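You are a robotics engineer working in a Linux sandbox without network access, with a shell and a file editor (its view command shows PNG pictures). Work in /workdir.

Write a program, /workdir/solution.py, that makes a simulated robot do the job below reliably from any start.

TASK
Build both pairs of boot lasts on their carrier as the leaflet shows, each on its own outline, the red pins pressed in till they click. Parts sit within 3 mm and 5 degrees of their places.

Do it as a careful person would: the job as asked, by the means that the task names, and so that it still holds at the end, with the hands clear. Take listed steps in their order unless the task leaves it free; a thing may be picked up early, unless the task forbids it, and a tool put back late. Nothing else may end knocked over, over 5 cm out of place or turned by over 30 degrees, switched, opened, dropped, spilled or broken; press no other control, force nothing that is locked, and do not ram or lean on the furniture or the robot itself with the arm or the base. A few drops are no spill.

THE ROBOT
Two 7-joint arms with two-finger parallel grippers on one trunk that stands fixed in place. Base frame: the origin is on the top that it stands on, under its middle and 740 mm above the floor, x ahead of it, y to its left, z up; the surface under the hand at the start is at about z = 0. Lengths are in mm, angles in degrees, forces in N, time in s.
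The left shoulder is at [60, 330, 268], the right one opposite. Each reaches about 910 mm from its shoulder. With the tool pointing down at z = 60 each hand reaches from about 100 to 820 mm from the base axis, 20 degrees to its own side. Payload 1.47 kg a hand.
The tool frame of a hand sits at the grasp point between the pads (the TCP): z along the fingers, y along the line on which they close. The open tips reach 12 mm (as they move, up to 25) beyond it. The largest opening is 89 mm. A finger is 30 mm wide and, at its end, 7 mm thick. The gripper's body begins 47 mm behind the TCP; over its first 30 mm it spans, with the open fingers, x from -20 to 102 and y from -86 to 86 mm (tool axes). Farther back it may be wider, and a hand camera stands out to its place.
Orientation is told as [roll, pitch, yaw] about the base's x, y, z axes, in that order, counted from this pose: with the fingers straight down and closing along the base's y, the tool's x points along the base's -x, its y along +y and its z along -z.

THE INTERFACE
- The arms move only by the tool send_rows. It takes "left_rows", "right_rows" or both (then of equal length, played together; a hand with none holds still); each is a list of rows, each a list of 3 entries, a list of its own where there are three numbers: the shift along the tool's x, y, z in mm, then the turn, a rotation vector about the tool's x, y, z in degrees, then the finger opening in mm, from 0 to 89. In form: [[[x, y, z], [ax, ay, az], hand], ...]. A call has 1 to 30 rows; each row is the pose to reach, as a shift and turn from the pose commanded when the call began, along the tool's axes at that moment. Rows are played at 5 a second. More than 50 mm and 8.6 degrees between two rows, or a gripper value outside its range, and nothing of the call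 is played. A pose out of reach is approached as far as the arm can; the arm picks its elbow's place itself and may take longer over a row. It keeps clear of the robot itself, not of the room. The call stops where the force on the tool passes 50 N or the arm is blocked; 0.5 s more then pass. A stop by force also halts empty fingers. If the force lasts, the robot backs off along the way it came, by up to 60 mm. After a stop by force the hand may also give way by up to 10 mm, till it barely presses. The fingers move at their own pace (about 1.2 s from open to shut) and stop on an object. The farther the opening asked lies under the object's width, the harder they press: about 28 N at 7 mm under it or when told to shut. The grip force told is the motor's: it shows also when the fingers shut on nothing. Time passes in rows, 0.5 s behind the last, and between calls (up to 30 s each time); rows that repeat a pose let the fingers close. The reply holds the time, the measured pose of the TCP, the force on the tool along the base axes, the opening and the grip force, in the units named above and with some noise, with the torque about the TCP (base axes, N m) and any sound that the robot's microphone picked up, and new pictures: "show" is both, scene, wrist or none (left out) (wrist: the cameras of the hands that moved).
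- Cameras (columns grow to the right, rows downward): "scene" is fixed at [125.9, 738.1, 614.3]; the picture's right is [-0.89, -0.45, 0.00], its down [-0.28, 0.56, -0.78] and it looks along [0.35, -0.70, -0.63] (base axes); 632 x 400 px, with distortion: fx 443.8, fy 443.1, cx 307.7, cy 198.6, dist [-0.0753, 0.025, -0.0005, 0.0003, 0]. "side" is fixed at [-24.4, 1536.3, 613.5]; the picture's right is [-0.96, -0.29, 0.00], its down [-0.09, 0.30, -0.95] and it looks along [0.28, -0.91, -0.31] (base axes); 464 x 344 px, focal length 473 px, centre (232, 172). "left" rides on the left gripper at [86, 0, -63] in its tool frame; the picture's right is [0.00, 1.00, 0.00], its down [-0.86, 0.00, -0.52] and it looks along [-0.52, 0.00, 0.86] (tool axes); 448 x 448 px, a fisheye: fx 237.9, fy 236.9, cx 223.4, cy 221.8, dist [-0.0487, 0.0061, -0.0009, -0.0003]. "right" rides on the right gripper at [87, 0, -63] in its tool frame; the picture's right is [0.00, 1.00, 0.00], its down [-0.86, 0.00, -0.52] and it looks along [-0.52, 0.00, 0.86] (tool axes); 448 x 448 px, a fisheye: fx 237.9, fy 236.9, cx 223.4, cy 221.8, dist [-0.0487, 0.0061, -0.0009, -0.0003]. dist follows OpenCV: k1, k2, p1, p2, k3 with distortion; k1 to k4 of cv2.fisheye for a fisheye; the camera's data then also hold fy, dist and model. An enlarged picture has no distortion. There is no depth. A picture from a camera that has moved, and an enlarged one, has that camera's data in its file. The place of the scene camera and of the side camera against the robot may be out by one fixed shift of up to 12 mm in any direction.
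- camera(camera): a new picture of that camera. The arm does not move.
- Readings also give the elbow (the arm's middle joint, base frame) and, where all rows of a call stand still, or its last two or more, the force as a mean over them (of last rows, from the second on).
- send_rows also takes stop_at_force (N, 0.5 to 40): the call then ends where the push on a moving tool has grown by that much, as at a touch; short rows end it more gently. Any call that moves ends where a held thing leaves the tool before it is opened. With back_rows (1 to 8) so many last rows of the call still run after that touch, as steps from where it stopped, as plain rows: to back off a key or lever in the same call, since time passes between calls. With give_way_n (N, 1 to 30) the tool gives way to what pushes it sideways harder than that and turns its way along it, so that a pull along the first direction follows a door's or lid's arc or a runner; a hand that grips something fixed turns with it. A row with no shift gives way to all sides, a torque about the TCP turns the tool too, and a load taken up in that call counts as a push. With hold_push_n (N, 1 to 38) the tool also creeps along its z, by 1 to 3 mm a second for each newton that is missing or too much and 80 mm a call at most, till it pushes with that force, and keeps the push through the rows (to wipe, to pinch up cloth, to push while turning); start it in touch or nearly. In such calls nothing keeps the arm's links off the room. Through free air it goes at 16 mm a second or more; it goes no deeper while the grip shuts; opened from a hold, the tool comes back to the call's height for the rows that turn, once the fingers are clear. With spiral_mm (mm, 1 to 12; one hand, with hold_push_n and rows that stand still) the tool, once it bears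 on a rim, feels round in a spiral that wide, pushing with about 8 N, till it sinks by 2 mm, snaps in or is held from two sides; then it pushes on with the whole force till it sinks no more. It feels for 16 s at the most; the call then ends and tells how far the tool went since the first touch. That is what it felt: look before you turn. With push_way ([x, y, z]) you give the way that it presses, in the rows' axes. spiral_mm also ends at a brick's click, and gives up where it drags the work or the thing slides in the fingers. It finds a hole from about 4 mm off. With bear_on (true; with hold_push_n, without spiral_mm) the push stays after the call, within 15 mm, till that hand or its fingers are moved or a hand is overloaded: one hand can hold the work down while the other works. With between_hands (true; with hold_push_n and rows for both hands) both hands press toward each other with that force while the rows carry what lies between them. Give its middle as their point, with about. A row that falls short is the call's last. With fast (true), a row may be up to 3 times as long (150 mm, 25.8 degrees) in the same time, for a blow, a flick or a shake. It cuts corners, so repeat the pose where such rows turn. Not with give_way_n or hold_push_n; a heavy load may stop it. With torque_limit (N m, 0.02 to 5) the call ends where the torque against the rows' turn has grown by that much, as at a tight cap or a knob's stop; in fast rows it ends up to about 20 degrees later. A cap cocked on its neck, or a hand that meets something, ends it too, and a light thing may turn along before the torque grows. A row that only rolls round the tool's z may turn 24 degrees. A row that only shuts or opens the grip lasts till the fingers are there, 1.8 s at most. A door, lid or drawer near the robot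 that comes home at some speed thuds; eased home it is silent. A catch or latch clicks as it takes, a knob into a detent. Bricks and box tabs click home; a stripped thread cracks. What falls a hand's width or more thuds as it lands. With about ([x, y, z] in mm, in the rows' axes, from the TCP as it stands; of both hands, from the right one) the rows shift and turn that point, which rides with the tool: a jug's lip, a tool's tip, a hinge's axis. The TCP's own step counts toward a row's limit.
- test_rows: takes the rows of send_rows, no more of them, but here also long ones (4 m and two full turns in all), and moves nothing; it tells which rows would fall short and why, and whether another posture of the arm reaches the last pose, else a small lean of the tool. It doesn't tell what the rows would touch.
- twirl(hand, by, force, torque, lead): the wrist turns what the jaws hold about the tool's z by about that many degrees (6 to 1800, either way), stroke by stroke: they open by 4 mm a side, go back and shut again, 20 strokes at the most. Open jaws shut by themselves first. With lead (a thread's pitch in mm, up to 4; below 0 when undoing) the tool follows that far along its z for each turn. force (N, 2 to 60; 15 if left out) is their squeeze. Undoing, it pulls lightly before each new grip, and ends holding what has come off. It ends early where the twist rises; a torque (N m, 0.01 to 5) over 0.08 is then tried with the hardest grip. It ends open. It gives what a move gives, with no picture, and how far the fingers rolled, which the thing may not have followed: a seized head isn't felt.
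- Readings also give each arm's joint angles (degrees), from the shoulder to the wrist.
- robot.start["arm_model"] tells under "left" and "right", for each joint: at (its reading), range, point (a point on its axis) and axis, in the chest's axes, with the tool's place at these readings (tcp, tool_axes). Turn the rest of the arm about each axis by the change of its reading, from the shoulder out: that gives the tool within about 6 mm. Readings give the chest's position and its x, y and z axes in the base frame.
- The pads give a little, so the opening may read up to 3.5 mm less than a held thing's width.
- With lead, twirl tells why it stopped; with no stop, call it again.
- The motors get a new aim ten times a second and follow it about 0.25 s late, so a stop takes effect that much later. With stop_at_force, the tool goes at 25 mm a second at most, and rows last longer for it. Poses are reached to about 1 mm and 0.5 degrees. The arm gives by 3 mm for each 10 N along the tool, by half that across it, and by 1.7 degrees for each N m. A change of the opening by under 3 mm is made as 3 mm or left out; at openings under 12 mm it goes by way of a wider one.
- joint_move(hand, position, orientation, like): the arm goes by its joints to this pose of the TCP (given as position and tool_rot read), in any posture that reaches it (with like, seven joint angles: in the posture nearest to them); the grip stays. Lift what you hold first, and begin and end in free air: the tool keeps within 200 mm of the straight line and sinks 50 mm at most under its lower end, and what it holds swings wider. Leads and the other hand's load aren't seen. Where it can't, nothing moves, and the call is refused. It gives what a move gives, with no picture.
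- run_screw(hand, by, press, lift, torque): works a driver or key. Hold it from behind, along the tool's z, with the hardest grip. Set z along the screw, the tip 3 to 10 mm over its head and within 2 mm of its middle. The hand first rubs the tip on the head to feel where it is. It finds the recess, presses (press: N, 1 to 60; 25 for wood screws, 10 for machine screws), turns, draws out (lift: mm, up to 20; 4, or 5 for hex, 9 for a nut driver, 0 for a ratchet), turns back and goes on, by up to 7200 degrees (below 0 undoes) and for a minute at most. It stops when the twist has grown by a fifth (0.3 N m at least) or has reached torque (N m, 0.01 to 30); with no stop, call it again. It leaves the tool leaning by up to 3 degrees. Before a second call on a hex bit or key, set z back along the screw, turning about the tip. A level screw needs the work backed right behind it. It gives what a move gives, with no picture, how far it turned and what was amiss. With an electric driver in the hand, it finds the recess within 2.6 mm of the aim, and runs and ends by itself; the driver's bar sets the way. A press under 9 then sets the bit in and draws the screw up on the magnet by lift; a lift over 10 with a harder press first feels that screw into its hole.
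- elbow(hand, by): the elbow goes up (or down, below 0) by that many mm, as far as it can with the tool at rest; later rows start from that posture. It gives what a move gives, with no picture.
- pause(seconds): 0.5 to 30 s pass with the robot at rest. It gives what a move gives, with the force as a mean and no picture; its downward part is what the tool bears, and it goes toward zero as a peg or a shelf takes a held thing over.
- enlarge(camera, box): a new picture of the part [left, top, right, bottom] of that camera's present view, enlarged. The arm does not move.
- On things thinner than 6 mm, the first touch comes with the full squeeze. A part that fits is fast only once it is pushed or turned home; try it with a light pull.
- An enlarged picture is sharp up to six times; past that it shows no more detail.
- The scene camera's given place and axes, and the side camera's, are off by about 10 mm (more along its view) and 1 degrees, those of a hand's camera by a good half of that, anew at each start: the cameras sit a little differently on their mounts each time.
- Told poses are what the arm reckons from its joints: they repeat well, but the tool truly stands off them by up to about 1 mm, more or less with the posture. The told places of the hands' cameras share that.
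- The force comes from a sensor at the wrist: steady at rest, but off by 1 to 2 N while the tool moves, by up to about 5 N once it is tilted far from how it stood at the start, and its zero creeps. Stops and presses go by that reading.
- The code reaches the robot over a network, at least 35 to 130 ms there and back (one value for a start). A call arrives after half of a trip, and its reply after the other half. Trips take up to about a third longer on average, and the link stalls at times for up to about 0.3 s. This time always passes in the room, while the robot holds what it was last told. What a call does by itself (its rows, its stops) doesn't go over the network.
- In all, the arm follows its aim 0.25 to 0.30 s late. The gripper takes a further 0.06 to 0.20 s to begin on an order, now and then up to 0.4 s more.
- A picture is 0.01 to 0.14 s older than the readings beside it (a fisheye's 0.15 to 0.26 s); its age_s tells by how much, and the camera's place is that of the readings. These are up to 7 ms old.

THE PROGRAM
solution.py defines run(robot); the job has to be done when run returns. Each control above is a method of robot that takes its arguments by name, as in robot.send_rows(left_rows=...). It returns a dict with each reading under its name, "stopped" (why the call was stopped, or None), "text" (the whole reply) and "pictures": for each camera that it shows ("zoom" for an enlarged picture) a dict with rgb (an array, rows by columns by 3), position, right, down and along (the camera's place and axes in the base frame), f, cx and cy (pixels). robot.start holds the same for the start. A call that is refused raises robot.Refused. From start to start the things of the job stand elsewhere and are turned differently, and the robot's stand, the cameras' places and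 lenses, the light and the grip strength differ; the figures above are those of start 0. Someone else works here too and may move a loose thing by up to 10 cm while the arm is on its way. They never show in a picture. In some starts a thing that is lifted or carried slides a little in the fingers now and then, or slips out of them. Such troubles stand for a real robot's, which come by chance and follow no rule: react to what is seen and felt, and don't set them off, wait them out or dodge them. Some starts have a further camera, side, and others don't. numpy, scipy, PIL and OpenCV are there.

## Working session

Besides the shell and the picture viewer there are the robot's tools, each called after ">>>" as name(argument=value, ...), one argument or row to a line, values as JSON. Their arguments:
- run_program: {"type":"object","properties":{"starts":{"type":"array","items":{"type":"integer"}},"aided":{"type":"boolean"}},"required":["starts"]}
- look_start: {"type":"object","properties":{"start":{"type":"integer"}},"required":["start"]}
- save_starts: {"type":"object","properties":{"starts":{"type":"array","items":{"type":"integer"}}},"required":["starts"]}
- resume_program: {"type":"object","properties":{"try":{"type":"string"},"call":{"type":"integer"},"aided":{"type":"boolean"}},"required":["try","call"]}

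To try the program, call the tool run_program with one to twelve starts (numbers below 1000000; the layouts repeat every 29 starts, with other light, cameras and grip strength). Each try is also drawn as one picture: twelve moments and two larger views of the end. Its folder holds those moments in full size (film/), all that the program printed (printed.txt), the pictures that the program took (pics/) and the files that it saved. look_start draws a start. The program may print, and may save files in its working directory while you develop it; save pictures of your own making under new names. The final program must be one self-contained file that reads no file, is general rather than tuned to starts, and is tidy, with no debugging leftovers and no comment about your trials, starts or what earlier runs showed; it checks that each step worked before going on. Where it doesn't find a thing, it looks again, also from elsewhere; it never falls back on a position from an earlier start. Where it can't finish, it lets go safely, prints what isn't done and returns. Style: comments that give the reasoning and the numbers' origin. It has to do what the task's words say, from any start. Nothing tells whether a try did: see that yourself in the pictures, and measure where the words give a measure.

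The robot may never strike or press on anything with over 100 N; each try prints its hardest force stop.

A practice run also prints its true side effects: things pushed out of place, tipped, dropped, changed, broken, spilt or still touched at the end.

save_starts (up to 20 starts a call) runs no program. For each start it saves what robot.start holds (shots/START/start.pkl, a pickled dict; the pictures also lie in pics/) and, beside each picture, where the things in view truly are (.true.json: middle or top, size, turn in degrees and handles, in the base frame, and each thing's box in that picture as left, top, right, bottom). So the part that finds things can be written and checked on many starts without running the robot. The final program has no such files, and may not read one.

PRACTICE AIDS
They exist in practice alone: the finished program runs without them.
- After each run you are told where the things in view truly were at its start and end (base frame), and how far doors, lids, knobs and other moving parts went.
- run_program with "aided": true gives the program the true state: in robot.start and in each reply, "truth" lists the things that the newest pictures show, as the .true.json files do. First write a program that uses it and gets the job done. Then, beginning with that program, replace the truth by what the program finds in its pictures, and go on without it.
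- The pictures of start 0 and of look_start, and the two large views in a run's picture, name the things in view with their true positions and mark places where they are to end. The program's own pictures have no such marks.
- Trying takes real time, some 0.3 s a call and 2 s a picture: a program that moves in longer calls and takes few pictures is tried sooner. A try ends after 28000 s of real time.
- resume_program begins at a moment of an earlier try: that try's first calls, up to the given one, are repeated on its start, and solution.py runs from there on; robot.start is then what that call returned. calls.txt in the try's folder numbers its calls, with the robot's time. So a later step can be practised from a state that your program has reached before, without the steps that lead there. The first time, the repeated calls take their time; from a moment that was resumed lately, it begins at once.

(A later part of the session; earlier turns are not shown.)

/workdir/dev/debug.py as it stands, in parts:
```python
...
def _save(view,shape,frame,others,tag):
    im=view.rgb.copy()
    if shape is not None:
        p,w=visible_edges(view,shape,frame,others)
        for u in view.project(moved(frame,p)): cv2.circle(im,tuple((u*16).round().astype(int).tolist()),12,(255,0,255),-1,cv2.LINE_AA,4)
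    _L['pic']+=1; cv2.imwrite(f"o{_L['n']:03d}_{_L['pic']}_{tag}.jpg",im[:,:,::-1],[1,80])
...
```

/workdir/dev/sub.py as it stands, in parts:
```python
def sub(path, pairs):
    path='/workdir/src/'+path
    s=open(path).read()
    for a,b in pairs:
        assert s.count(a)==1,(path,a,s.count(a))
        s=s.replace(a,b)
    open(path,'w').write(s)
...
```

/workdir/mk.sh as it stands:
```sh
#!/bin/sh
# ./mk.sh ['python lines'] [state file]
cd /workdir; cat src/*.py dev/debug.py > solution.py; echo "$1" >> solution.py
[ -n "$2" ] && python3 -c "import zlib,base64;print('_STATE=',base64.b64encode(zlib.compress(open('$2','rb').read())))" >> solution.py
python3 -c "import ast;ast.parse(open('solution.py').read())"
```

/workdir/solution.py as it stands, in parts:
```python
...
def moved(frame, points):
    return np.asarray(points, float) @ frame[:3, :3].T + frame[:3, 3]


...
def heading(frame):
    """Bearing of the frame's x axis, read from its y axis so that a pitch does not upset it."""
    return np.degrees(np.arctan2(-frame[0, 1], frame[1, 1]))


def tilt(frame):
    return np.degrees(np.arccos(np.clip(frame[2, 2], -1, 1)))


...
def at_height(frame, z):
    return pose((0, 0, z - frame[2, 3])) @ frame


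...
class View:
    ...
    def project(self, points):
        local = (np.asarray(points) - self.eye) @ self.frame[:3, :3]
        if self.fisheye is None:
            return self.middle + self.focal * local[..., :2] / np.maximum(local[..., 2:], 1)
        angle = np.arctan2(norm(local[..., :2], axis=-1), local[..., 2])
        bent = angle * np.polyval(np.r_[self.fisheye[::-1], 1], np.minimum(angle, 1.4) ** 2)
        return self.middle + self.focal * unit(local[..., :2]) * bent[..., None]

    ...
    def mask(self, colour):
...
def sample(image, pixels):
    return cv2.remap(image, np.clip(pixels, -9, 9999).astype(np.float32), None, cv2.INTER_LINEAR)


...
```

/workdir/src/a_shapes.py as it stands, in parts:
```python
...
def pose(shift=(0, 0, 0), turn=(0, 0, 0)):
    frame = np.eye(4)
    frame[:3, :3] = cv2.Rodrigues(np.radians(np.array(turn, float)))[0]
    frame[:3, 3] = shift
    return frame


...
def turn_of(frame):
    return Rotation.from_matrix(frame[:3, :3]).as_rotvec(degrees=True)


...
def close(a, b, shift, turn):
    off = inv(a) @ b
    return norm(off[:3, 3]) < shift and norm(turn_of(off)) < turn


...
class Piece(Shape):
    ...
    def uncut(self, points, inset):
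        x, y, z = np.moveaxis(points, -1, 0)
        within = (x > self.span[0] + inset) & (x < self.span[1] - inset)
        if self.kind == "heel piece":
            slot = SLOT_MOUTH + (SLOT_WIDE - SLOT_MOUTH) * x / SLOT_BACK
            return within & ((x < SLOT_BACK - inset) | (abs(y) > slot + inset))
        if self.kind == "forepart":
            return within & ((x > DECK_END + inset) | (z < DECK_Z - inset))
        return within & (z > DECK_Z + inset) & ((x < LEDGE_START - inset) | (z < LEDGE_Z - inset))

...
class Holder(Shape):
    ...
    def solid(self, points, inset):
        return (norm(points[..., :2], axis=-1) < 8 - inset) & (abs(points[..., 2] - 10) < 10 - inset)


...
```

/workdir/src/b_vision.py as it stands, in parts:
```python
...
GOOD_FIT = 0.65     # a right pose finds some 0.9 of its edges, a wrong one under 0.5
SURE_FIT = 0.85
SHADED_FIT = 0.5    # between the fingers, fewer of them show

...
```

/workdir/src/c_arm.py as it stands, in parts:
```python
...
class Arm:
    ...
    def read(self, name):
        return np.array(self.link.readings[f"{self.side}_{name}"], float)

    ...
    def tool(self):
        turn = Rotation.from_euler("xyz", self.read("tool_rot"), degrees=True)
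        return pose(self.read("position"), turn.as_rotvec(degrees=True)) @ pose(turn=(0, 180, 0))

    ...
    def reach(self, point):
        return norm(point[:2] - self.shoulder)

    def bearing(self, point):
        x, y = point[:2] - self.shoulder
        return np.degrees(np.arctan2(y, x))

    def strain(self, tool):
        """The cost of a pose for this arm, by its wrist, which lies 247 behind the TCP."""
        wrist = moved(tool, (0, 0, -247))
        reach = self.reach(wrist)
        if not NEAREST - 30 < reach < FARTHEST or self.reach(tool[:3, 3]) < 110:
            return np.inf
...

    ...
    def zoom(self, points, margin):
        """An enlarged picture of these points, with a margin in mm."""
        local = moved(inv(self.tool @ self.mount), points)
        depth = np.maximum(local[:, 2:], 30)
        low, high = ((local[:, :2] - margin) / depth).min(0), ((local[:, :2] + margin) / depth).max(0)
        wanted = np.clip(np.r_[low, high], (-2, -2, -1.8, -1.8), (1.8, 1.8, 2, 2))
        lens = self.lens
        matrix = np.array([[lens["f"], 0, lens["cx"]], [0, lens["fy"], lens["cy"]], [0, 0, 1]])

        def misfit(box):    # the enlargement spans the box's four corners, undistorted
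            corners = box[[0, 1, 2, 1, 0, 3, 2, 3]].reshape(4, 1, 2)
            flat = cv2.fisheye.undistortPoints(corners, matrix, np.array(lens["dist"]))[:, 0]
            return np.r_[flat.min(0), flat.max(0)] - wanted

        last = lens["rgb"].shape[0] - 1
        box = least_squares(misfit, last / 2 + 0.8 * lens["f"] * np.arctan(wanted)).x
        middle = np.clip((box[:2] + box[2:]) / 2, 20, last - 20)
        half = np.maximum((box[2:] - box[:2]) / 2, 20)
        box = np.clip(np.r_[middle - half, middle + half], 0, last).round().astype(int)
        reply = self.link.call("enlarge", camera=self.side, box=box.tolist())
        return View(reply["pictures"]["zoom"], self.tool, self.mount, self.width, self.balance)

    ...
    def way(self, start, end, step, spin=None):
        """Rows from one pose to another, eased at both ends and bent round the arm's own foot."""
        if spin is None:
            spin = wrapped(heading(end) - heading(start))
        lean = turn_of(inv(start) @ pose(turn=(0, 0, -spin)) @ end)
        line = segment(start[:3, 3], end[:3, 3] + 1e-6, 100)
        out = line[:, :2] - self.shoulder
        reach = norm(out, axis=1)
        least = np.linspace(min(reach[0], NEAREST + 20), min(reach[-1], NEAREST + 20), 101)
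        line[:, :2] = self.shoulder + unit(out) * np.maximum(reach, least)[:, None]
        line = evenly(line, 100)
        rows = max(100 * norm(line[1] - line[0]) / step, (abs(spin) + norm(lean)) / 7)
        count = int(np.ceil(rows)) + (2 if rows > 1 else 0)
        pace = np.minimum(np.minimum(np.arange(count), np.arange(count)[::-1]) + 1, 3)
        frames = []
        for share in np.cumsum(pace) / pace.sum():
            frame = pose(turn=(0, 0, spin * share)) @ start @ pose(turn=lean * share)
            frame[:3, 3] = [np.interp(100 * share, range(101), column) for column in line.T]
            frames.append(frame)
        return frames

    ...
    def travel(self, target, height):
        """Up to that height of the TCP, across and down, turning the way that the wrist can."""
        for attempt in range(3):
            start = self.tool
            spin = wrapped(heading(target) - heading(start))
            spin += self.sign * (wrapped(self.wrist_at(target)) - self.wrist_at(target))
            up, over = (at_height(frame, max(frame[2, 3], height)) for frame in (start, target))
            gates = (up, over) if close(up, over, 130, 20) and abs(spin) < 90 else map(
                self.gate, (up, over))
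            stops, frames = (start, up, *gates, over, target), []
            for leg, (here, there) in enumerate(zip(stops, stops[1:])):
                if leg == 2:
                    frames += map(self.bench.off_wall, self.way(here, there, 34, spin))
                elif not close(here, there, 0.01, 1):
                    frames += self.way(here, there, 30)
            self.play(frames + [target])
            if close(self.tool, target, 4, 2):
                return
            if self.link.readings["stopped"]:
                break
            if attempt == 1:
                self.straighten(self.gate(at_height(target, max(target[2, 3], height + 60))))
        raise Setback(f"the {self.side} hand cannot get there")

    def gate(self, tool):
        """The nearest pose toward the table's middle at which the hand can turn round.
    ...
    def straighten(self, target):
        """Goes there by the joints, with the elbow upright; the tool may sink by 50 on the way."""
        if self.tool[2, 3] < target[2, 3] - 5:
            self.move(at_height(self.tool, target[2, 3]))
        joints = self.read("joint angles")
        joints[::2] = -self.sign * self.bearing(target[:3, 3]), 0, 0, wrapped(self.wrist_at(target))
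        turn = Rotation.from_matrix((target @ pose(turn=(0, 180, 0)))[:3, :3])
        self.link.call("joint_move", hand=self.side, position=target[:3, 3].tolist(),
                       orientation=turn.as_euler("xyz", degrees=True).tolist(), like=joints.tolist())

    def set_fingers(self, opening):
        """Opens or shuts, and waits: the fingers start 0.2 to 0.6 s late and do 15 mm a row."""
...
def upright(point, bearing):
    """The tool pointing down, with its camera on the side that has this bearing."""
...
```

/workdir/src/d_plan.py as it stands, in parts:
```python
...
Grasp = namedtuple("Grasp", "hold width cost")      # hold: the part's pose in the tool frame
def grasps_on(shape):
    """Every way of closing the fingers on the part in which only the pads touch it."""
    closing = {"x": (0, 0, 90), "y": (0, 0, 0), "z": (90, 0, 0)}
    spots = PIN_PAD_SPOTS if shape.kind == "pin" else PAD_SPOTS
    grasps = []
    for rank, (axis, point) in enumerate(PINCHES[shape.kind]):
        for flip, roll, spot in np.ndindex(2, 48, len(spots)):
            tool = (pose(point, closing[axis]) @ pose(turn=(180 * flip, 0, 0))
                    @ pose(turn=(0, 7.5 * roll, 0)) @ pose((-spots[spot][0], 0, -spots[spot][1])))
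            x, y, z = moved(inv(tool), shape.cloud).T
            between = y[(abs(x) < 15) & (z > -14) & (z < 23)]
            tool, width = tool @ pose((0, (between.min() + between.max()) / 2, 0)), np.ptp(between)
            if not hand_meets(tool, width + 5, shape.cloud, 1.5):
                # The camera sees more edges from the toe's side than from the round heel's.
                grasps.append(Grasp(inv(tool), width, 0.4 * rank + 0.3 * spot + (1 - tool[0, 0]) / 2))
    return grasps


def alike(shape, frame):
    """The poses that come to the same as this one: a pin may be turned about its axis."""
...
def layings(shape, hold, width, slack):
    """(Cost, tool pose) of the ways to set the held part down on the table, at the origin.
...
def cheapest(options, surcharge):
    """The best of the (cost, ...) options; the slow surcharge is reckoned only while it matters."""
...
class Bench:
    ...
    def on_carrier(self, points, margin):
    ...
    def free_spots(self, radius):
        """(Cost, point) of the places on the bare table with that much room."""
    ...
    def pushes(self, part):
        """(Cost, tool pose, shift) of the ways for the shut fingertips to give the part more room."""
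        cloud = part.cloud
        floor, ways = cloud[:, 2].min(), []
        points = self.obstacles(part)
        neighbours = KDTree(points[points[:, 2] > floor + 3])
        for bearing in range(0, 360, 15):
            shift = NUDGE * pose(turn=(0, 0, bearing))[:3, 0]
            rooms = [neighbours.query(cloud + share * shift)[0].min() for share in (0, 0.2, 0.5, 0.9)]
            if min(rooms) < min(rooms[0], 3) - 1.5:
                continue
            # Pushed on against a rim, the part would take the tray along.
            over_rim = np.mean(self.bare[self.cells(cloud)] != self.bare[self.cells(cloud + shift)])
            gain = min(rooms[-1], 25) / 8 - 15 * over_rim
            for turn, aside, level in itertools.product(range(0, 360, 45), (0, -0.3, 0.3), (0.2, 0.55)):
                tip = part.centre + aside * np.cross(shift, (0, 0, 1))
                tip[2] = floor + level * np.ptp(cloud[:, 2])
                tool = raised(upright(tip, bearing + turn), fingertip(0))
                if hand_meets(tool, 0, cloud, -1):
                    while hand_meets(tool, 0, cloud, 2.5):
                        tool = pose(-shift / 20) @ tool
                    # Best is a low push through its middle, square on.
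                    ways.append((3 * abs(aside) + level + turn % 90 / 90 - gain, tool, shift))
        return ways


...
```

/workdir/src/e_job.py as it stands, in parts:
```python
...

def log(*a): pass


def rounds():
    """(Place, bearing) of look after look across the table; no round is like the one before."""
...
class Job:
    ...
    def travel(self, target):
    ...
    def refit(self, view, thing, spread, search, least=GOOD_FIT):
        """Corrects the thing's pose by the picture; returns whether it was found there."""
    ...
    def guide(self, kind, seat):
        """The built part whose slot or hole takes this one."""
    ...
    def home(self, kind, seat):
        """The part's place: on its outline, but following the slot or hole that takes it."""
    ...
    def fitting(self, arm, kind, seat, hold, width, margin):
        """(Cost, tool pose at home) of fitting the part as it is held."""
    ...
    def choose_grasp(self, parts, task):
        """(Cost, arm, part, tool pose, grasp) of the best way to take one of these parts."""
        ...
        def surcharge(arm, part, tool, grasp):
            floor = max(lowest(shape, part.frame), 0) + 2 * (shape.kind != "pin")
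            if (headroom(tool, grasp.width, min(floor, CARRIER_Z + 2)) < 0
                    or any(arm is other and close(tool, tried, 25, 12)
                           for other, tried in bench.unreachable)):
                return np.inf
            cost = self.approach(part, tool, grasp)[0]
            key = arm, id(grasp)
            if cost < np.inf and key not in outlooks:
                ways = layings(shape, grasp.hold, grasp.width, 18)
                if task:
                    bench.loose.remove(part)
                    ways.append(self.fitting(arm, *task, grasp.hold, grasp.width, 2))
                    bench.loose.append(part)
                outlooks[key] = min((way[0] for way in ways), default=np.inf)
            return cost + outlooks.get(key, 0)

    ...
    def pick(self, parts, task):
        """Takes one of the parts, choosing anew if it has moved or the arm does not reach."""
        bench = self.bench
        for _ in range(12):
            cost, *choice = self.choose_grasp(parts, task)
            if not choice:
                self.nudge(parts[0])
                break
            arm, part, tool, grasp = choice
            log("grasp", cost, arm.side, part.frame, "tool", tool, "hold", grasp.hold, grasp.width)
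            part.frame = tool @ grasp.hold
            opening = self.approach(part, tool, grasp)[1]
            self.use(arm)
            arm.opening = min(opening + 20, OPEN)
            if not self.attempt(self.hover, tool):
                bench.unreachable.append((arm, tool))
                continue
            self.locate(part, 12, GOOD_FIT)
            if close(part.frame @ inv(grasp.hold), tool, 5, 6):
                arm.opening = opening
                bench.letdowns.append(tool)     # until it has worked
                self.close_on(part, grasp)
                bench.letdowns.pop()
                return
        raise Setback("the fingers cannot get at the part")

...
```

```bash
cd /workdir && sed -n 401,760p src/e_job.py; cat dev/debug.py
```

```text
            opening = self.approach(part, tool, grasp)[1]
            self.use(arm)
            arm.opening = min(opening + 20, OPEN)
            if not self.attempt(self.hover, tool):
                bench.unreachable.append((arm, tool))
                continue
            self.locate(part, 12, GOOD_FIT)
            if close(part.frame @ inv(grasp.hold), tool, 5, 6):
                arm.opening = opening
                bench.letdowns.append(tool)     # until it has worked
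                self.close_on(part, grasp)
                bench.letdowns.pop()
                return
        raise Setback("the fingers cannot get at the part")

    def choose_push(self, part):
        def surcharge(arm, tool, shift):
            return max(self.bench.hindrance(pose(share * shift) @ tool, [0], part)
                       for share in np.linspace(0, 1, 4))

        return cheapest([(cost + arm.strain(tool), arm, tool, shift) for arm in self.arms
                         for cost, tool, shift in self.bench.pushes(part)], surcharge)[1:]

    def nudge(self, part):
        """Pushes a part that the fingers cannot get round into the open; it is then looked for."""
        choice = self.choose_push(part)
        self.lose(part)
        if choice:
            arm, tool, shift = choice
            log("nudge", arm.side, tool, shift)
            self.bench.letdowns.append(tool)    # a second push is to be a different one
            self.use(arm)
            arm.opening = 0
            self.hover(tool)
            if arm.move(tool, 5, stop_at_force=TOUCH):
                arm.move(pose(shift) @ tool, 3, stop_at_force=TOUCH)
                arm.move(pose(-shift / 15) @ arm.tool)
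            arm.move(raised(arm.tool, 45))

    def hover(self, tool):
        """Goes to stand over that pose, if the arm can get down to it."""
        near = backed_off(tool, 45)
        over = raised(self.above(near), 8)
        self.travel(self.arm.gate(over))
        if not self.arm.reaches([over, near, tool]):
            raise Setback("the part is out of reach")
        if not close(self.arm.tool, over, 4, 2):
            self.arm.move(over)

    def locate(self, part, margin, least):
        """Measures a loose part's pose anew, from close by."""
        standing = part.shape.kind == "pin" and tilt(part.frame) < 3
        spread = (5, 5, 0.7, 0.5, 0.5, 0.1) if standing else (5, 5, 4, 3, 3, 5)
        view = self.arm.zoom(part.cloud, margin)
        if not any(self.refit(view, part, spread, search, share)
                   for search, share in ((4, GOOD_FIT), (9, GOOD_FIT), (4, least))):
            self.lose(part)
            raise Setback("the part is not where it was")

    def close_on(self, part, grasp):
        arm, tool = self.arm, part.frame @ inv(grasp.hold)
        near = backed_off(tool, 45)
        try:
            if not arm.play(arm.way(arm.tool, near, 5) + arm.way(near, tool, 5) + [tool],
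                            stop_at_force=TOUCH):
                # A finger may have met a tray's rim, which it would miss if it were further in.
                arm.move(raised(arm.tool, 1))
                arm.set_fingers(grasp.width + 5)
                arm.move(tool, 1.5, stop_at_force=3)
            self.locate(part, 6, SHADED_FIT)
            # A little short will do, as where a finger still rests on the rim.
            if not close(part.frame @ inv(grasp.hold), arm.tool, 4 if grasp.width < 20 else 8, 12):
                raise Setback("the fingers did not get round the part")
            opening = arm.opening
            arm.set_fingers(0)
            log("gripped", grasp.width, arm.width)
            if abs(arm.width - grasp.width) > 5:
                arm.set_fingers(opening)
                self.lose(part)
                raise Setback("the fingers did not close on the part")
        except Setback:
            arm.move(backed_off(arm.tool, 45))
            raise
        self.bench.loose.remove(part)
        self.bench.held, self.hold, self.grip = part, inv(arm.tool) @ part.frame, arm.width

    def lay_down(self):
        """Sets the held part on the bare table, as nearly upright as this grip allows."""
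        def surcharge(tool):
            later = next_grip(Thing(part.shape, tool @ self.hold))
            now, then = (bench.hindrance(frame, [min(self.grip + 18, OPEN)], part)
                         for frame in (tool, later))
            return now + min(then + min(either.strain(later) for either in self.arms), SECOND_GRIP)

        arm, bench, part = self.arm, self.bench, self.bench.held
        # More slack than the plan had, as the part never lies in the fingers just as planned.
        ways = layings(part.shape, self.hold, self.grip, 28)[:4]
        if not ways:    # then just as it hangs in the upright hand
            tool = upright((0, 0, 0), 0)
            ways = [(0, raised(tool, max(26, -lowest(part.shape, tool @ self.hold))))]
        spots = sorted(bench.free_spots(part.shape.radius + 10), key=lambda spot: spot[0]
                       + arm.strain(upright(spot[1], 0)) + norm(spot[1] - bench.carrier.centre) / 200)
        options = []
        for rank, (_, spot) in enumerate(spots[:20]):
            for (cost, tool), yaw in itertools.product(ways, range(0, 360, 30)):
                tool = pose(spot, (0, 0, yaw)) @ tool
                options.append((cost + rank / 20 + arm.strain(tool)
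                                + abs(wrapped(arm.wrist_at(tool))) / 200, tool))
        cost, *choice = cheapest(options, surcharge)
        if not choice:
            raise Setback("there is no room to lay the part down")
        tool, = choice
        log("lay", cost, tool, "part", tool @ self.hold)
        bench.letdowns.append(tool)     # should it come to that again, then in another way
        self.travel(self.above(tool))
        near = raised(tool, 8)
        arm.play(arm.way(arm.tool, near, 5) + arm.way(near, raised(tool, -9), 1.5), stop_at_force=4)
        log("laid", inv(tool) @ arm.tool)
        if arm.tool[2, 3] - tool[2, 3] > 25:
            raise Setback("the part did not come down to the table")
        self.let_go(16)

    def let_go(self, by):
        arm, part = self.arm, self.bench.held
        part.frame = arm.tool @ self.hold
        self.lose(part)
        arm.set_fingers(self.grip + by)
        arm.move(backed_off(arm.tool, 45), 20)

    # ------------------------------------------------------------ fitting

    def aim(self, kind, seat, height, ahead=0, aside=0):
        """The tool pose that puts the held part that high on its way in, and that far off it."""
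        home, spin = self.home(kind, seat), 0
        if kind == "pin":       # it keeps its turn about its own axis
            spin = wrapped(heading(self.arm.tool @ self.hold) - heading(home))
        if kind in DOVETAILED:
            ahead += np.interp(height - ENTRY[kind], *DOVETAIL_WAY)
        return home @ pose((ahead, aside, height), (0, 0, spin)) @ inv(self.hold)

    def feed(self, kind, seat, stations, feeler, force):
        """Takes the part through these (height, mm a row). Returns whether it met nothing."""
        frames = [self.arm.tool]
        for height, step in stations:
            frames += self.arm.way(frames[-1], self.aim(kind, seat, height, *feeler), step)
        return self.arm.play(frames[1:] + frames[-1:], stop_at_force=force)

    def height_of(self, frame, kind, seat):
        """How far above its home a part stands."""
        centre = self.parts[kind, seat].centre
        return (moved(frame, centre) - moved(self.home(kind, seat), centre))[2]

    def enter(self, kind, seat):
        """Starts the held part on its peg or in its slot. Returns False if this grip won't do."""
        arm, entry = self.arm, ENTRY[kind]
        for feeler in ((0, 0), *FEELERS):
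            cost, tool = self.fitting(arm, kind, seat, self.hold, self.grip, 0)
            if cost == np.inf:
                return False
            self.look_at_seat(kind, seat, tool)
            arm.travel(self.aim(kind, seat, entry + 12), arm.tool[2, 3])
            before = self.hold
            self.look_at_held()
            if not close(before, self.hold, 3, 4):
                continue
            stations = (entry + 6, 3), (entry - 1.5, 1.5), (entry - 4, 1.5), (entry - 8, 2)
            free = self.feed(kind, seat, stations, feeler, TOUCH)
            before = self.hold
            self.look_at_held()     # caught on the rim, it may swing in the grip at little force
            if kind == "pin" and close(before, self.hold, 4, 8):
                self.hold = before  # with its tip out of sight, so small a change means nothing
            log("in", inv(self.home(kind, seat)) @ arm.tool @ self.hold, arm.read("wrist_force"))
            if free and close(arm.tool, self.aim(kind, seat, entry - 8), 3.5, 4):
                return True
            arm.move(raised(arm.tool, 25), 5)
        raise Setback("the part does not find its way in")

    def sink(self, kind, seat):
        """Slides the held part down till it rests, and lets go.

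        One that sticks is left there too: pulled out, it would take the heel piece along.
        """
        arm = self.arm
        # With a slanting grip the hand may not get that far, and a pin drops the rest of the way.
        tool = self.fitting(arm, kind, seat, self.hold, self.grip, 0)[1]
        short = self.height_of(tool @ self.hold, kind, seat)
        bottom = short if short > 1 else -8
        height = self.height_of(arm.tool @ self.hold, kind, seat)
        for count, (ahead, aside) in enumerate(FEELERS):
            feeler = (-abs(ahead) if kind in DOVETAILED else ahead), aside
            # Slowly from where the instep block meets the forepart's step, which is 9 high.
            stations = (height + 2 * bool(count), 2), (max(min(height, 13), bottom), 4), (bottom, 1.5)
            self.feed(kind, seat, stations, feeler, TOUCH + count)
            height = self.height_of(arm.tool @ self.hold, kind, seat)
            log("sunk", inv(self.home(kind, seat)) @ arm.tool @ self.hold, arm.read("wrist_force"))
            if height < max(short, CATCH * (kind == "pin")) + 4:
                if kind in DOVETAILED:
                    self.square_up(kind, seat, height)
                break
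        self.let_go(8)

    def square_up(self, kind, seat, height):
        """Lines the part up with its outline; the heel piece has 2 degrees of play on its peg."""
        home = self.home(kind, seat)
        askew = wrapped(heading(home) - heading(self.home("heel piece", seat)))
        self.arm.move(turned_about(home[:3, 3], (0, 0, -askew))
                      @ self.aim(kind, seat, height, EASE_FORWARD))

    def seated(self, kind, seat):
        """The part that stands in this seat, at whatever height, or None."""
        shape, home = self.parts[kind, seat], self.home(kind, seat)
        self.arm.opening = max(self.arm.opening, 50)
        # From over its middle, or over the deck of a forepart, where its sharp edges are.
        self.travel(upright(np.r_[moved(home, np.minimum(shape.centre, 22))[:2], 150], heading(home)))
        view = self.arm.zoom(moved(raised(home, 5), shape.corners), 14)
        best, best_share = None, GOOD_FIT
        # The narrow search keeps to the part's edge where the printed outline runs beside it.
        for height, search in itertools.product(range(0, int(ENTRY[kind]), 4), (1.5, 4)):
            frame, share = fit(view, shape, raised(home, height),
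                               search * np.array([0.5, 0.5, 1, 0.6, 0.6, 0.4]), search,
                               self.bench.things())
            if share > best_share and norm((frame - home)[:2] @ np.r_[shape.centre, 1]) < 5:
                best, best_share = Thing(shape, frame), share
        log("seated", best_share, best and inv(home) @ best.frame, self.link.snaps)
        return best

    def settle(self, kind, seat):
        """Checks that the part is home, after pressing it if it is a pin. Returns one that is not."""
        bench = self.bench
        for presses in range(3):
            part = self.seated(kind, seat)
            if not part:
                return None
            height = self.height_of(part.frame, kind, seat)
            pins = sum(thing.shape is part.shape for thing in bench.built.values())
            clicked = height < CATCH / 2 and (self.link.snaps > pins or presses)
            if clicked if kind == "pin" else height < 2.5:
                bench.built[kind, seat] = part
                self.last_seen.pop(part.shape, None)
                return None
            if presses == 2 or kind != "pin":
                return part
            self.press(raised(self.home(kind, seat), height))

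    def press(self, pin):
        """Pushes on the pin with the shut fingertips, harder by steps till it snaps in."""
        arm, snaps = self.arm, self.link.snaps
        arm.set_fingers(0)
        # 9 mm toward the toe, so that the 30 mm wide fingers keep off the block behind the pin.
        touch = upright(moved(pin, (9, 0, PIN_LENGTH + fingertip(0))), heading(pin))
        unloaded, near = arm.read("wrist_force"), raised(touch, 4)
        arm.play(arm.way(arm.tool, near, 5) + arm.way(near, raised(touch, -8), 1), stop_at_force=3)
        # The arm is a spring of some 0.7 mm a newton, so a step of 4 mm adds 6 N. It yields
        # sideways too, which each step takes out again lest the pin be cocked.
        pushed, clicked = np.zeros(3), False
        for _ in range(14):
            force = arm.read("wrist_force") - unloaded
            log("pressed", round(force[2]), inv(touch) @ arm.tool, force, pushed, self.link.snaps - snaps)
            if clicked or force[2] > HARDEST or not close(arm.tool, touch, 20, 8):
                break
            clicked = self.link.snaps > snaps   # it clicks 2 mm short of home, so one step more
            step = np.r_[(0.6 * force - 0.7 * (arm.tool - touch)[:3, 3])[:2], -4]
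            arm.move(pose(step) @ arm.tool, 3)
            pushed += step
        arm.move(pose(-pushed) @ arm.tool, 8)
        arm.move(raised(arm.tool, 30))

    def build(self, kind, seat):
        """One try at one seat; it may get no further than turning the part over."""
        bench, shape, stuck = self.bench, self.parts[kind, seat], None
        place = moved(self.home(kind, seat), shape.centre)
        if shape in self.last_seen and norm((self.last_seen[shape] - place)[:2]) < 30:
            stuck = self.settle(kind, seat)
            if (kind, seat) in bench.built:
                return
        if stuck:
            bench.loose.append(stuck)
            try:
                self.pick([stuck], (kind, seat))
            finally:
                if stuck is not bench.held:
                    self.lose(stuck)
        else:
            self.search(shape)
            self.pick([part for part in bench.loose if part.shape is shape], (kind, seat))
            if not self.enter(kind, seat):
                self.travel(self.above(self.arm.tool))
                self.look_at_held()
                return self.lay_down()
        self.sink(kind, seat)
        self.settle(kind, seat)

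    def attempt(self, step, *arguments):
        """Runs a step, and returns whether it came to its end."""
        try:
            step(*arguments)
            return True
        except (Setback, ValueError, cv2.error) as setback:     # the last two: a useless picture
            log("SETBACK", step.__name__, setback)
            self.trouble = setback
            if self.bench.held and (isinstance(setback, Slipped) or self.arm.width < 3):
                self.bench.held.frame = self.arm.tool @ self.hold
                self.lose(self.bench.held)
            return False

    def empty_hand(self):
        """Lays down what is still held; failing that, lowers it right here till it touches."""
        def lower():
            self.arm.move(at_height(self.arm.tool, 20), 3, stop_at_force=4)
            self.let_go(16)

        for step in [self.lay_down] * 4 + [lower]:
            if self.bench.held:
                self.attempt(step)

    def take_stock(self):
        """Finds the wall, the carrier, the parts and how the cameras sit. Returns whether it did."""
        for arm in self.arms:   # from their first poses the cameras look toward the wall
            self.bench.map_table(arm.glance())
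        for arm in self.arms:
            if not any(self.attempt(self.calibrate, arm) for _ in range(4)):
                return False
            # The trays flank the carrier.
            self.attempt(self.survey, self.bench.carrier.centre + (-60, 290 * arm.sign, 0), 0)
        return True

    def work(self):
        bench = self.bench
        if not self.take_stock():
            return
        tries = Counter()
        while True:
            todo = [task for task in self.parts if task not in bench.built]
            due = [task for task in todo if task[0] == todo[0][0] and tries[task] < TRIES]
            if not due or bench.held:
                return
            # After four tries a seat waits for the others of its step, which may clear its way.
            task = min(due, key=lambda task: tries[task] // 4)
            tries[task] += 1
            log("=====", task, self.parts[task].name, tries[task])
            self.attempt(self.build, *task)
            self.empty_hand()


def run(robot):
    job = Job(robot)
    job.work()
    job.attempt(job.park)
    undone = [f"{kind} of the {' '.join(Carrier.FEET[seat])} last"
              for kind, seat in job.parts if (kind, seat) not in job.bench.built]
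    if undone:
        print(f"Not done: {', '.join(undone)}. The last trouble: {job.trouble}.")


# ======== dev only
import time as _time, traceback as _tb
np.set_printoptions(precision=1,suppress=True,linewidth=200)
_L=dict(f=None,n=0,t=0,pic=0,inrec=False)
def _fmt(a):
    if isinstance(a,np.ndarray) and a.shape==(4,4): return f"{a[:3,3]}r{Rotation.from_matrix(a[:3,:3]).as_euler('xyz',degrees=True)}"
    if isinstance(a,float): return f"{a:.2f}"
    return str(a)
def log(*a): _L['f'].write(f"{_L['n']:3d} {_L['t']:6.1f} "+' '.join(map(_fmt,a))+'\n'); _L['f'].flush()
_call=Link.call
def _c(self,control,**kw):
    _L['n']+=1; r=_call(self,control,**kw); _L['t']=self.readings['time_s']
    if r.get('stopped'): log('   STOP',r['stopped'][:90])
    if control=='send_rows':
        h='left' if 'left_rows' in kw else 'right'
        if len(kw[h+'_rows'])>12 and 'stop_at_force' not in kw: log('   J',h,r[h+'_joint angles'],r[h+'_position'],r[h+'_tool_rot'])
    for line in r['text'].split('\n'):
        if control not in('enlarge','camera') and not line.startswith(('left_','right_','chest','time_s','stopped in','left joints allow','right joints allow','every row','stops so far')): log('   TEXT',line[:400])
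    if 0:
      for line in r['text'].split('\n'):
        if any(w in line.lower() for w in('sound','click','thud','heard','crack')): log('   SOUND',line[:200],[k for k in r if 'sound' in k])
    return r
Link.call=_c
def _save(view,shape,frame,others,tag):
    im=view.rgb.copy()
    if shape is not None:
        p,w=visible_edges(view,shape,frame,others)
        for u in view.project(moved(frame,p)): cv2.circle(im,tuple((u*16).round().astype(int).tolist()),12,(255,0,255),-1,cv2.LINE_AA,4)
    _L['pic']+=1; cv2.imwrite(f"o{_L['n']:03d}_{_L['pic']}_{tag}.jpg",im[:,:,::-1],[1,80])
_fit=fit
def fit(view,shape,guess,spread,search,others=()):
    f,s=_fit(view,shape,guess,spread,search,others)
    view.nf=getattr(view,'nf',0)+1
    if not _L['inrec'] and (view.nf==1 or s>view.top+.05):
        view.top=s
        log('   fit',shape.name,f"{s:.2f}",inv(guess)@f); _save(view,shape,f,others,f"{shape.kind[:4]}_{s:.2f}")
    return f,s
_rec=recognise
def recognise(view,spot,shapes,things,askew):
    _L['inrec']=True
    try: t=_rec(view,spot,shapes,things,askew)
    finally: _L['inrec']=False
    _save(view,t and t.shape,t and t.frame,things,'rec')
    if _L['t']>100 and not askew: _dump(view,things,spot=spot,shapes=[s.name for s in shapes])
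    return t
def _dump(view,things,**kw):
    import pickle
    d={k:v for k,v in view.__dict__.items() if k not in('rgb','hsv','blurs','masks')}
    pickle.dump(dict(view=d,png=cv2.imencode('.png',view.rgb)[1],things=[(getattr(t.shape,'name','holder'),t.frame) for t in things],**kw),open(f"v{_L['n']:03d}.pkl",'wb'))
_run=run
def run(robot):
    _L.update(f=open('log.txt','w'),n=0,t=0,pic=0); t=_time.time()
    try: _run(robot)
    except Exception: log(_tb.format_exc()); print('EXC',_tb.format_exc().split('\n')[-2])
    print('real',round(_time.time()-t),'calls',_L['n'],'sim',_L['t'])
# ---- state dumps, resumption, injected drops
import pickle as _pk, zlib as _zl, base64 as _b64
_DROP={}; _STATE=None; _ROWS=(3,8); _STOP=None; _SEED=0
_build=Job.build
def _b(self,kind,seat):
    B=self.bench; T=lambda t:(getattr(t.shape,'name',''),t.frame)
    if _STOP and _STOP(kind,seat): raise KeyboardInterrupt
    _pk.dump(dict(mounts=[a.mount for a in self.arms],bal=[a.balance for a in self.arms],arm=self.arms.index(self.arm),car=B.carrier.frame,loose=[T(t) for t in B.loose],hold=[t.frame for t in B.holders],
      built={k:T(t) for k,t in B.built.items()},bare=B.bare,flat=B.flat,wall=B.wall,seen={s.name:p for s,p in self.last_seen.items()},snaps=self.link.snaps),open(f"s{_L['n']}.pkl",'wb'))
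    _L['task']=kind,seat
    return _build(self,kind,seat)
_b.__name__='build'; Job.build=_b
_work=Job.work
def _w(self):
    _L['rng']=np.random.default_rng(int(abs(self.link.readings['left_position'][0])*10)+_SEED); _L['drops']=Counter()
    if _STATE:
        d=_pk.loads(_zl.decompress(_b64.b64decode(_STATE))); B=self.bench; S={s.name:s for s in self.parts.values()}
        for a,m,b in zip(self.arms,d['mounts'],d['bal']): a.mount=m; a.balance=b
        self.arm=self.arms[d['arm']]; B.carrier.frame=d['car']; B.loose=[Thing(S[n],f) for n,f in d['loose']]; B.holders=[Thing(Holder(),f) for f in d['hold']]
        B.built={k:Thing(S[n],f) for k,(n,f) in d['built'].items()}; B.bare,B.flat,B.wall=d['bare'],d['flat'],d['wall']; B.map_heights()
        self.last_seen={S[n]:p for n,p in d['seen'].items()}; self.link.snaps=d['snaps']
        self.take_stock=lambda:True
    try: _work(self)
    except KeyboardInterrupt: pass
Job.work=_w
_close=Job.close_on
def _co(self,part,grasp):
    _close(self,part,grasp); task=_L['task']; arm=self.arm
    if _L['drops'][task]<_DROP.get(task[0],0):
        _L['drops'][task]+=1; k=int(_L['rng'].integers(*_ROWS)); up=self.above(arm.tool)
        to=pose(np.r_[(self.home(*task)-up)[:2,3],0])@up
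        fr=(arm.way(arm.tool,up,30)+arm.way(up,to,34)+[to]*9)[:k+2]; rows=arm.rows(fr)
        for r in list(rows.values())[0][k-2:]: r[2]=min(self.grip+14,89)
        self.link.call('send_rows',**rows); log('INJECT',k); raise Slipped('injected')
Job.close_on=_co
```

```bash
cd /workdir && cp -r src /tmp/src_before_tidy && cat > /tmp/tidy1.py <<'EOF'
import sys; sys.path.insert(0,'dev')
from sub import sub
sub('src/a_shapes.py',[
("""        return (norm(points[..., :2], axis=-1) < 8 - inset) & (abs(points[..., 2] - 10) < 10 - inset)
""","""        x, y, z = np.moveaxis(points, -1, 0)
        return (np.hypot(x, y) < 8 - inset) & (abs(z - 10) < 10 - inset)
"""),
])
sub('src/b_vision.py',[
("SURE_FIT = 0.85\n","SURE_FIT = 0.85     # a pose that is only nearly right stays under this\n"),
])
sub('src/c_arm.py',[
("""        low, high = ((local[:, :2] - margin) / depth).min(0), ((local[:, :2] + margin) / depth).max(0)
        wanted = np.clip(np.r_[low, high], (-2, -2, -1.8, -1.8), (1.8, 1.8, 2, 2))
""","""        low, high = (local[:, :2] - margin) / depth, (local[:, :2] + margin) / depth
        wanted = np.clip(np.r_[low.min(0), high.max(0)], (-2, -2, -1.8, -1.8), (1.8, 1.8, 2, 2))
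"""),
("""        lean = turn_of(inv(start) @ pose(turn=(0, 0, -spin)) @ end)
""","""        slant = turn_of(inv(start) @ pose(turn=(0, 0, -spin)) @ end)
"""),
("pose(turn=lean * share)","pose(turn=slant * share)"),
("""            gates = (up, over) if close(up, over, 130, 20) and abs(spin) < 90 else map(
                self.gate, (up, over))
""","""            direct = close(up, over, 130, 20) and abs(spin) < 90
            gates = (up, over) if direct else (self.gate(up), self.gate(over))
"""),
("""                       orientation=turn.as_euler("xyz", degrees=True).tolist(), like=joints.tolist())
""","""                       orientation=turn.as_euler("xyz", degrees=True).tolist(),
                       like=joints.tolist())
"""),
])
sub('src/d_plan.py',[
("""                grasps.append(Grasp(inv(tool), width, 0.4 * rank + 0.3 * spot + (1 - tool[0, 0]) / 2))
""","""                cost = 0.4 * rank + 0.3 * spot + (1 - tool[0, 0]) / 2
                grasps.append(Grasp(inv(tool), width, cost))
"""),
('''"""(Cost, tool pose, shift) of the ways for the shut fingertips to give the part more room."""''',
 '''"""(Cost, tool pose, shift) of the ways for the shut fingertips to push the part free."""'''),
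("""            rooms = [neighbours.query(cloud + share * shift)[0].min() for share in (0, 0.2, 0.5, 0.9)]
""","""            rooms = [neighbours.query(cloud + share * shift)[0].min()
                     for share in (0, 0.2, 0.5, 0.9)]
"""),
("""            for turn, aside, level in itertools.product(range(0, 360, 45), (0, -0.3, 0.3), (0.2, 0.55)):
""","""            for turn, aside, level in itertools.product(range(0, 360, 45), (0, -0.3, 0.3),
                                                        (0.2, 0.55)):
"""),
])
sub('src/e_job.py',[
("""            cost, *choice = self.choose_grasp(parts, task)
""","""            choice = self.choose_grasp(parts, task)[1:]
"""),
('log("grasp", cost, arm.side','log("grasp", arm.side'),
("""        cost, *choice = cheapest(options, surcharge)
""","""        choice = cheapest(options, surcharge)[1:]
"""),
('log("lay", cost, tool','log("lay", tool'),
("""                ways = layings(shape, grasp.hold, grasp.width, 18)
                if task:
                    bench.loose.remove(part)
                    ways.append(self.fitting(arm, *task, grasp.hold, grasp.width, 2))
                    bench.loose.append(part)
                outlooks[key] = min((way[0] for way in ways), default=np.inf)
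""","""                ways = layings(shape, grasp.hold, grasp.width, 18)
                bench.loose.remove(part)        # by then it will be in the hand
                ways.append(self.fitting(arm, *task, grasp.hold, grasp.width, 2))
                bench.loose.append(part)
                outlooks[key] = min(way[0] for way in ways)
"""),
])
sub('dev/debug.py',[("    _save(view,t and t.shape,t and t.frame,things,'rec')","    _save(view,t[0] and t[0].shape,t[0] and t[0].frame,things,'rec')")])
EOF
python3 /tmp/tidy1.py; grep -n "self.pick(\|choose_grasp(" src/*.py; awk 'length>100 && !/log\(/ {print FILENAME":"FNR": "length": "$0}' src/*.py; python3 -m pyflakes --version; python3 -m pylint --version
```

```text
src/e_job.py:351:    def choose_grasp(self, parts, task):
src/e_job.py:394:            cost, *choice = self.choose_grasp(parts, task)
src/e_job.py:679:                self.pick([stuck], (kind, seat))
src/e_job.py:685:            self.pick([part for part in bench.loose if part.shape is shape], (kind, seat))
src/a_shapes.py:338: 101:         return (norm(points[..., :2], axis=-1) < 8 - inset) & (abs(points[..., 2] - 10) < 10 - inset)
src/c_arm.py:83: 102:         low, high = ((local[:, :2] - margin) / depth).min(0), ((local[:, :2] + margin) / depth).max(0)
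src/c_arm.py:200: 101:                        orientation=turn.as_euler("xyz", degrees=True).tolist(), like=joints.tolist())
src/d_plan.py:43: 102:                 grasps.append(Grasp(inv(tool), width, 0.4 * rank + 0.3 * spot + (1 - tool[0, 0]) / 2))
src/d_plan.py:142: 101:         self.bare |= binary_opening(seen & (sample(view.mask("green"), view.project(self.GRID)) > 0))
src/d_plan.py:208: 102:         """(Cost, tool pose, shift) of the ways for the shut fingertips to give the part more room."""
src/d_plan.py:215: 102:             rooms = [neighbours.query(cloud + share * shift)[0].min() for share in (0, 0.2, 0.5, 0.9)]
src/d_plan.py:221: 104:             for turn, aside, level in itertools.product(range(0, 360, 45), (0, -0.3, 0.3), (0.2, 0.55)):
src/e_job.py:135: 102:         for turn, height, aside in ((-130, 210, 60), (-45, 140, -40), (45, 210, -40), (130, 140, 60)):
src/e_job.py:180: 101:         swing = -np.copysign(np.degrees(80 / arm.reach(lookout[:3, 3])), arm.bearing(lookout[:3, 3]))
src/e_job.py:234: 103:         if part.shape.kind == "pin" and tilt(part.frame) < 12 and not bench.on_carrier(part.centre, 0):
src/e_job.py:325: 101:                 found = self.refit(self.arm.zoom(guide.cloud, 8), guide, (3, 3, 0.5, 0.5, 0.5, 3), 4)
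src/e_job.py:344: 101:         tools = [frame @ inv(hold) for frame in alike(self.parts[kind, seat], self.home(kind, seat))]
src/e_job.py:502: 102:                        + arm.strain(upright(spot[1], 0)) + norm(spot[1] - bench.carrier.centre) / 200)
src/e_job.py:592: 102:             stations = (height + 2 * bool(count), 2), (max(min(height, 13), bottom), 4), (bottom, 1.5)
src/e_job.py:614: 102:         self.travel(upright(np.r_[moved(home, np.minimum(shape.centre, 22))[:2], 150], heading(home)))
src/e_job.py:628: 102:         """Checks that the part is home, after pressing it if it is a pin. Returns one that is not."""
src/e_job.py:717: 101:         """Finds the wall, the carrier, the parts and how the cameras sit. Returns whether it did."""Traceback (most recent call last):
  File "/tmp/tidy1.py", line 3, in <module>
    sub('src/a_shapes.py',[
    ~~~^^^^^^^^^^^^^^^^^^^^
    ("""        return (norm(points[..., :2], axis=-1) < 8 - inset) & (abs(points[..., 2] - 10) < 10 - inset)
    ^^^^^^^^^^^^^^^^^^^^^^^^^^^^^^^^^^^^^^^^^^^^^^^^^^^^^^^^^^^^^^^^^^^^^^^^^^^^^^^^^^^^^^^^^^^^^^^^^^^^^^^^^
    ...<2 lines>...
    """),
    ^^^^^
    ])
    ^^
  File "/workdir/dev/sub.py", line 3, in sub
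    s=open(path).read()
      ~~~~^^^^^^
FileNotFoundError: [Errno 2] No such file or directory: '/workdir/src/src/a_shapes.py'
python3.13: No module named pyflakes
python3.13: No module named pylint
```

```bash
cd /workdir && cat dev/sub.py && sed -i "s#sub('src/#sub('#; s#sub('dev/debug.py'#sub('../dev/debug.py'#" /tmp/tidy1.py && cat >> /tmp/tidy1.py <<'EOF'
sub('c_arm.py',[("(abs(spin) + norm(lean)) / 7","(abs(spin) + norm(slant)) / 7")])
sub('d_plan.py',[
("""        self.bare |= binary_opening(seen & (sample(view.mask("green"), view.project(self.GRID)) > 0))
""","""        green = sample(view.mask("green"), view.project(self.GRID)) > 0
        self.bare |= binary_opening(seen & green)
""")])
sub('e_job.py',[
("""        for turn, height, aside in ((-130, 210, 60), (-45, 140, -40), (45, 210, -40), (130, 140, 60)):
""","""        for turn, height, aside in zip((-130, -45, 45, 130), (210, 140) * 2, (60, -40, -40, 60)):
"""),
("""        swing = -np.copysign(np.degrees(80 / arm.reach(lookout[:3, 3])), arm.bearing(lookout[:3, 3]))
""","""        place = lookout[:3, 3]
        swing = -np.copysign(np.degrees(80 / arm.reach(place)), arm.bearing(place))
"""),
("""        if part.shape.kind == "pin" and tilt(part.frame) < 12 and not bench.on_carrier(part.centre, 0):
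""","""        standing = tilt(part.frame) < 12 and not bench.on_carrier(part.centre, 0)
        if part.shape.kind == "pin" and standing:
"""),
("""                found = self.refit(self.arm.zoom(guide.cloud, 8), guide, (3, 3, 0.5, 0.5, 0.5, 3), 4)
""","""                found = self.refit(self.arm.zoom(guide.cloud, 8), guide,
                                   (3, 3, 0.5, 0.5, 0.5, 3), 4)
"""),
("""        tools = [frame @ inv(hold) for frame in alike(self.parts[kind, seat], self.home(kind, seat))]
""","""        homes = alike(self.parts[kind, seat], self.home(kind, seat))
        tools = [home @ inv(hold) for home in homes]
"""),
("""        spots = sorted(bench.free_spots(part.shape.radius + 10), key=lambda spot: spot[0]
                       + arm.strain(upright(spot[1], 0)) + norm(spot[1] - bench.carrier.centre) / 200)
        options = []
        for rank, (_, spot) in enumerate(spots[:20]):
""","""        spots = [(cost + arm.strain(upright(at, 0)) + norm(at - bench.carrier.centre) / 200, at)
                 for cost, at in bench.free_spots(part.shape.radius + 10)]
        options = []
        for rank, (_, spot) in enumerate(sorted(spots, key=lambda spot: spot[0])[:20]):
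"""),
("""            stations = (height + 2 * bool(count), 2), (max(min(height, 13), bottom), 4), (bottom, 1.5)
""","""            slow = max(min(height, 13), bottom)
            stations = (height + 2 * bool(count), 2), (slow, 4), (bottom, 1.5)
"""),
("""        self.travel(upright(np.r_[moved(home, np.minimum(shape.centre, 22))[:2], 150], heading(home)))
""","""        place = moved(home, np.minimum(shape.centre, 22))
        self.travel(at_height(upright(place, heading(home)), 150))
"""),
('''"""Checks that the part is home, after pressing it if it is a pin. Returns one that is not."""''',
 '''"""Checks that the part is home, pressing it if it is a pin. Returns one that sticks."""'''),
('''"""Finds the wall, the carrier, the parts and how the cameras sit. Returns whether it did."""''',
 '''"""Finds the wall, carrier and parts, and how the cameras sit. Returns whether it did."""'''),
])
EOF
python3 /tmp/tidy1.py; awk 'length>100 && !/log\(/ {print FILENAME":"FNR": "length": "$0}' src/*.py
cat > final.sh <<'EOF'
#!/bin/sh
# builds the tidy solution.py (no log lines, no debug)
cd /workdir; python3 - <<'PY'
import glob,re,ast
s=''.join(open(f).read() for f in sorted(glob.glob('src/*.py')))
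s=s.replace('def log(*a): pass\n\n\n','')
s=''.join(l for l in s.splitlines(True) if not re.match(r'\s*log\(',l))
ast.parse(s); assert 'log(' not in s
open('solution.py','w').write(s); print(len(s.splitlines()),'lines; longest',max(map(len,s.splitlines())))
PY
EOF
chmod +x final.sh; ./final.sh
cat > dev/unused.py <<'EOF'
import ast,collections,re
src=open('/workdir/solution.py').read(); t=ast.parse(src)
words=collections.Counter(re.findall(r'[A-Za-z_]\w*',src))
for n in ast.walk(t):
    if isinstance(n,(ast.FunctionDef,ast.ClassDef)) and words[n.name]<2: print('unused def',n.name)
    if isinstance(n,(ast.Import,ast.ImportFrom)):
        for a in n.names:
            if words[a.asname or a.name]<2: print('unused import',a.name)
    if isinstance(n,ast.FunctionDef):
        st={x.id for x in ast.walk(n) if isinstance(x,ast.Name) and isinstance(x.ctx,ast.Store)}|{a.arg for a in n.args.args}
        ld={x.id for x in ast.walk(n) if isinstance(x,ast.Name) and isinstance(x.ctx,ast.Load)}
        if st-ld-{'_','self'}: print('unused local',n.name,st-ld-{'_','self'})
ld={x.id for x in ast.walk(t) if isinstance(x,ast.Name) and isinstance(x.ctx,ast.Load)}
for n in t.body:
    if isinstance(n,ast.Assign):
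        for x in ast.walk(n):
            if isinstance(x,ast.Name) and isinstance(x.ctx,ast.Store) and x.id not in ld: print('unused global',x.id)
sa={x.attr for x in ast.walk(t) if isinstance(x,ast.Attribute) and isinstance(x.ctx,ast.Store)}
la={x.attr for x in ast.walk(t) if isinstance(x,ast.Attribute) and isinstance(x.ctx,ast.Load)}
print('unused attrs',sa-la)
import builtins
known={x.id for x in ast.walk(t) if isinstance(x,ast.Name) and isinstance(x.ctx,ast.Store)}|{x.arg for x in ast.walk(t) if isinstance(x,ast.arg)}|{x.name for x in ast.walk(t) if isinstance(x,(ast.FunctionDef,ast.ClassDef,ast.ExceptHandler))}|{x.asname or x.name for x in ast.walk(t) if isinstance(x,ast.alias)}|set(dir(builtins))
print('undefined',ld-known)
EOF
python3 dev/unused.py; grep -n -B3 "^# -----" solution.py | head -60
```

```text
def sub(path, pairs):
    path='/workdir/src/'+path
    s=open(path).read()
    for a,b in pairs:
        assert s.count(a)==1,(path,a,s.count(a))
        s=s.replace(a,b)
    open(path,'w').write(s)
def between(path,a,b,new):
    path='/workdir/src/'+path
    s=open(path).read(); i=s.index(a); j=s.index(b,i) if b else len(s)
    open(path,'w').write(s[:i]+new+s[j:])
1939 lines; longest 100
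unused local uncut {'inset'}
unused local solid {'inset'}
unused local surcharge {'arm'}
unused attrs set()
undefined set()
20-from scipy.spatial.transform import Rotation
21-
22-
23:# ---------------------------------------------------------------- poses (4 x 4)
--
76-    return pose(point, turn) @ pose(-np.asarray(point, float))
77-
78-
79:# ---------------------------------------------------------------- shapes
--
433-               for low, high in hand_boxes(opening))
434-
435-
436:# ---------------------------------------------------------------- pictures
--
743-    return found, found_share
744-
745-
746:# ---------------------------------------------------------------- arms
--
956-    return pose(point, (0, 0, bearing)) @ pose(turn=(180, 0, 0))
957-
958-
959:# ---------------------------------------------------------------- planning grips
--
1198-    return pose(by * way / way[2]) @ tool
1199-
1200-
1201:# ---------------------------------------------------------------- the job
```

```bash
cd /workdir && cp solution.py /tmp/final_candidate1.py && tail -3 runs/047*/printed.txt 2>/dev/null | head -30; ls -d runs/047*; ./mk.sh "_DROP={'pin':1,'instep block':1}; _SEED=11"
```

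```text
runs/047_start2
runs/047_start4
runs/047_start6
runs/047_start9
```

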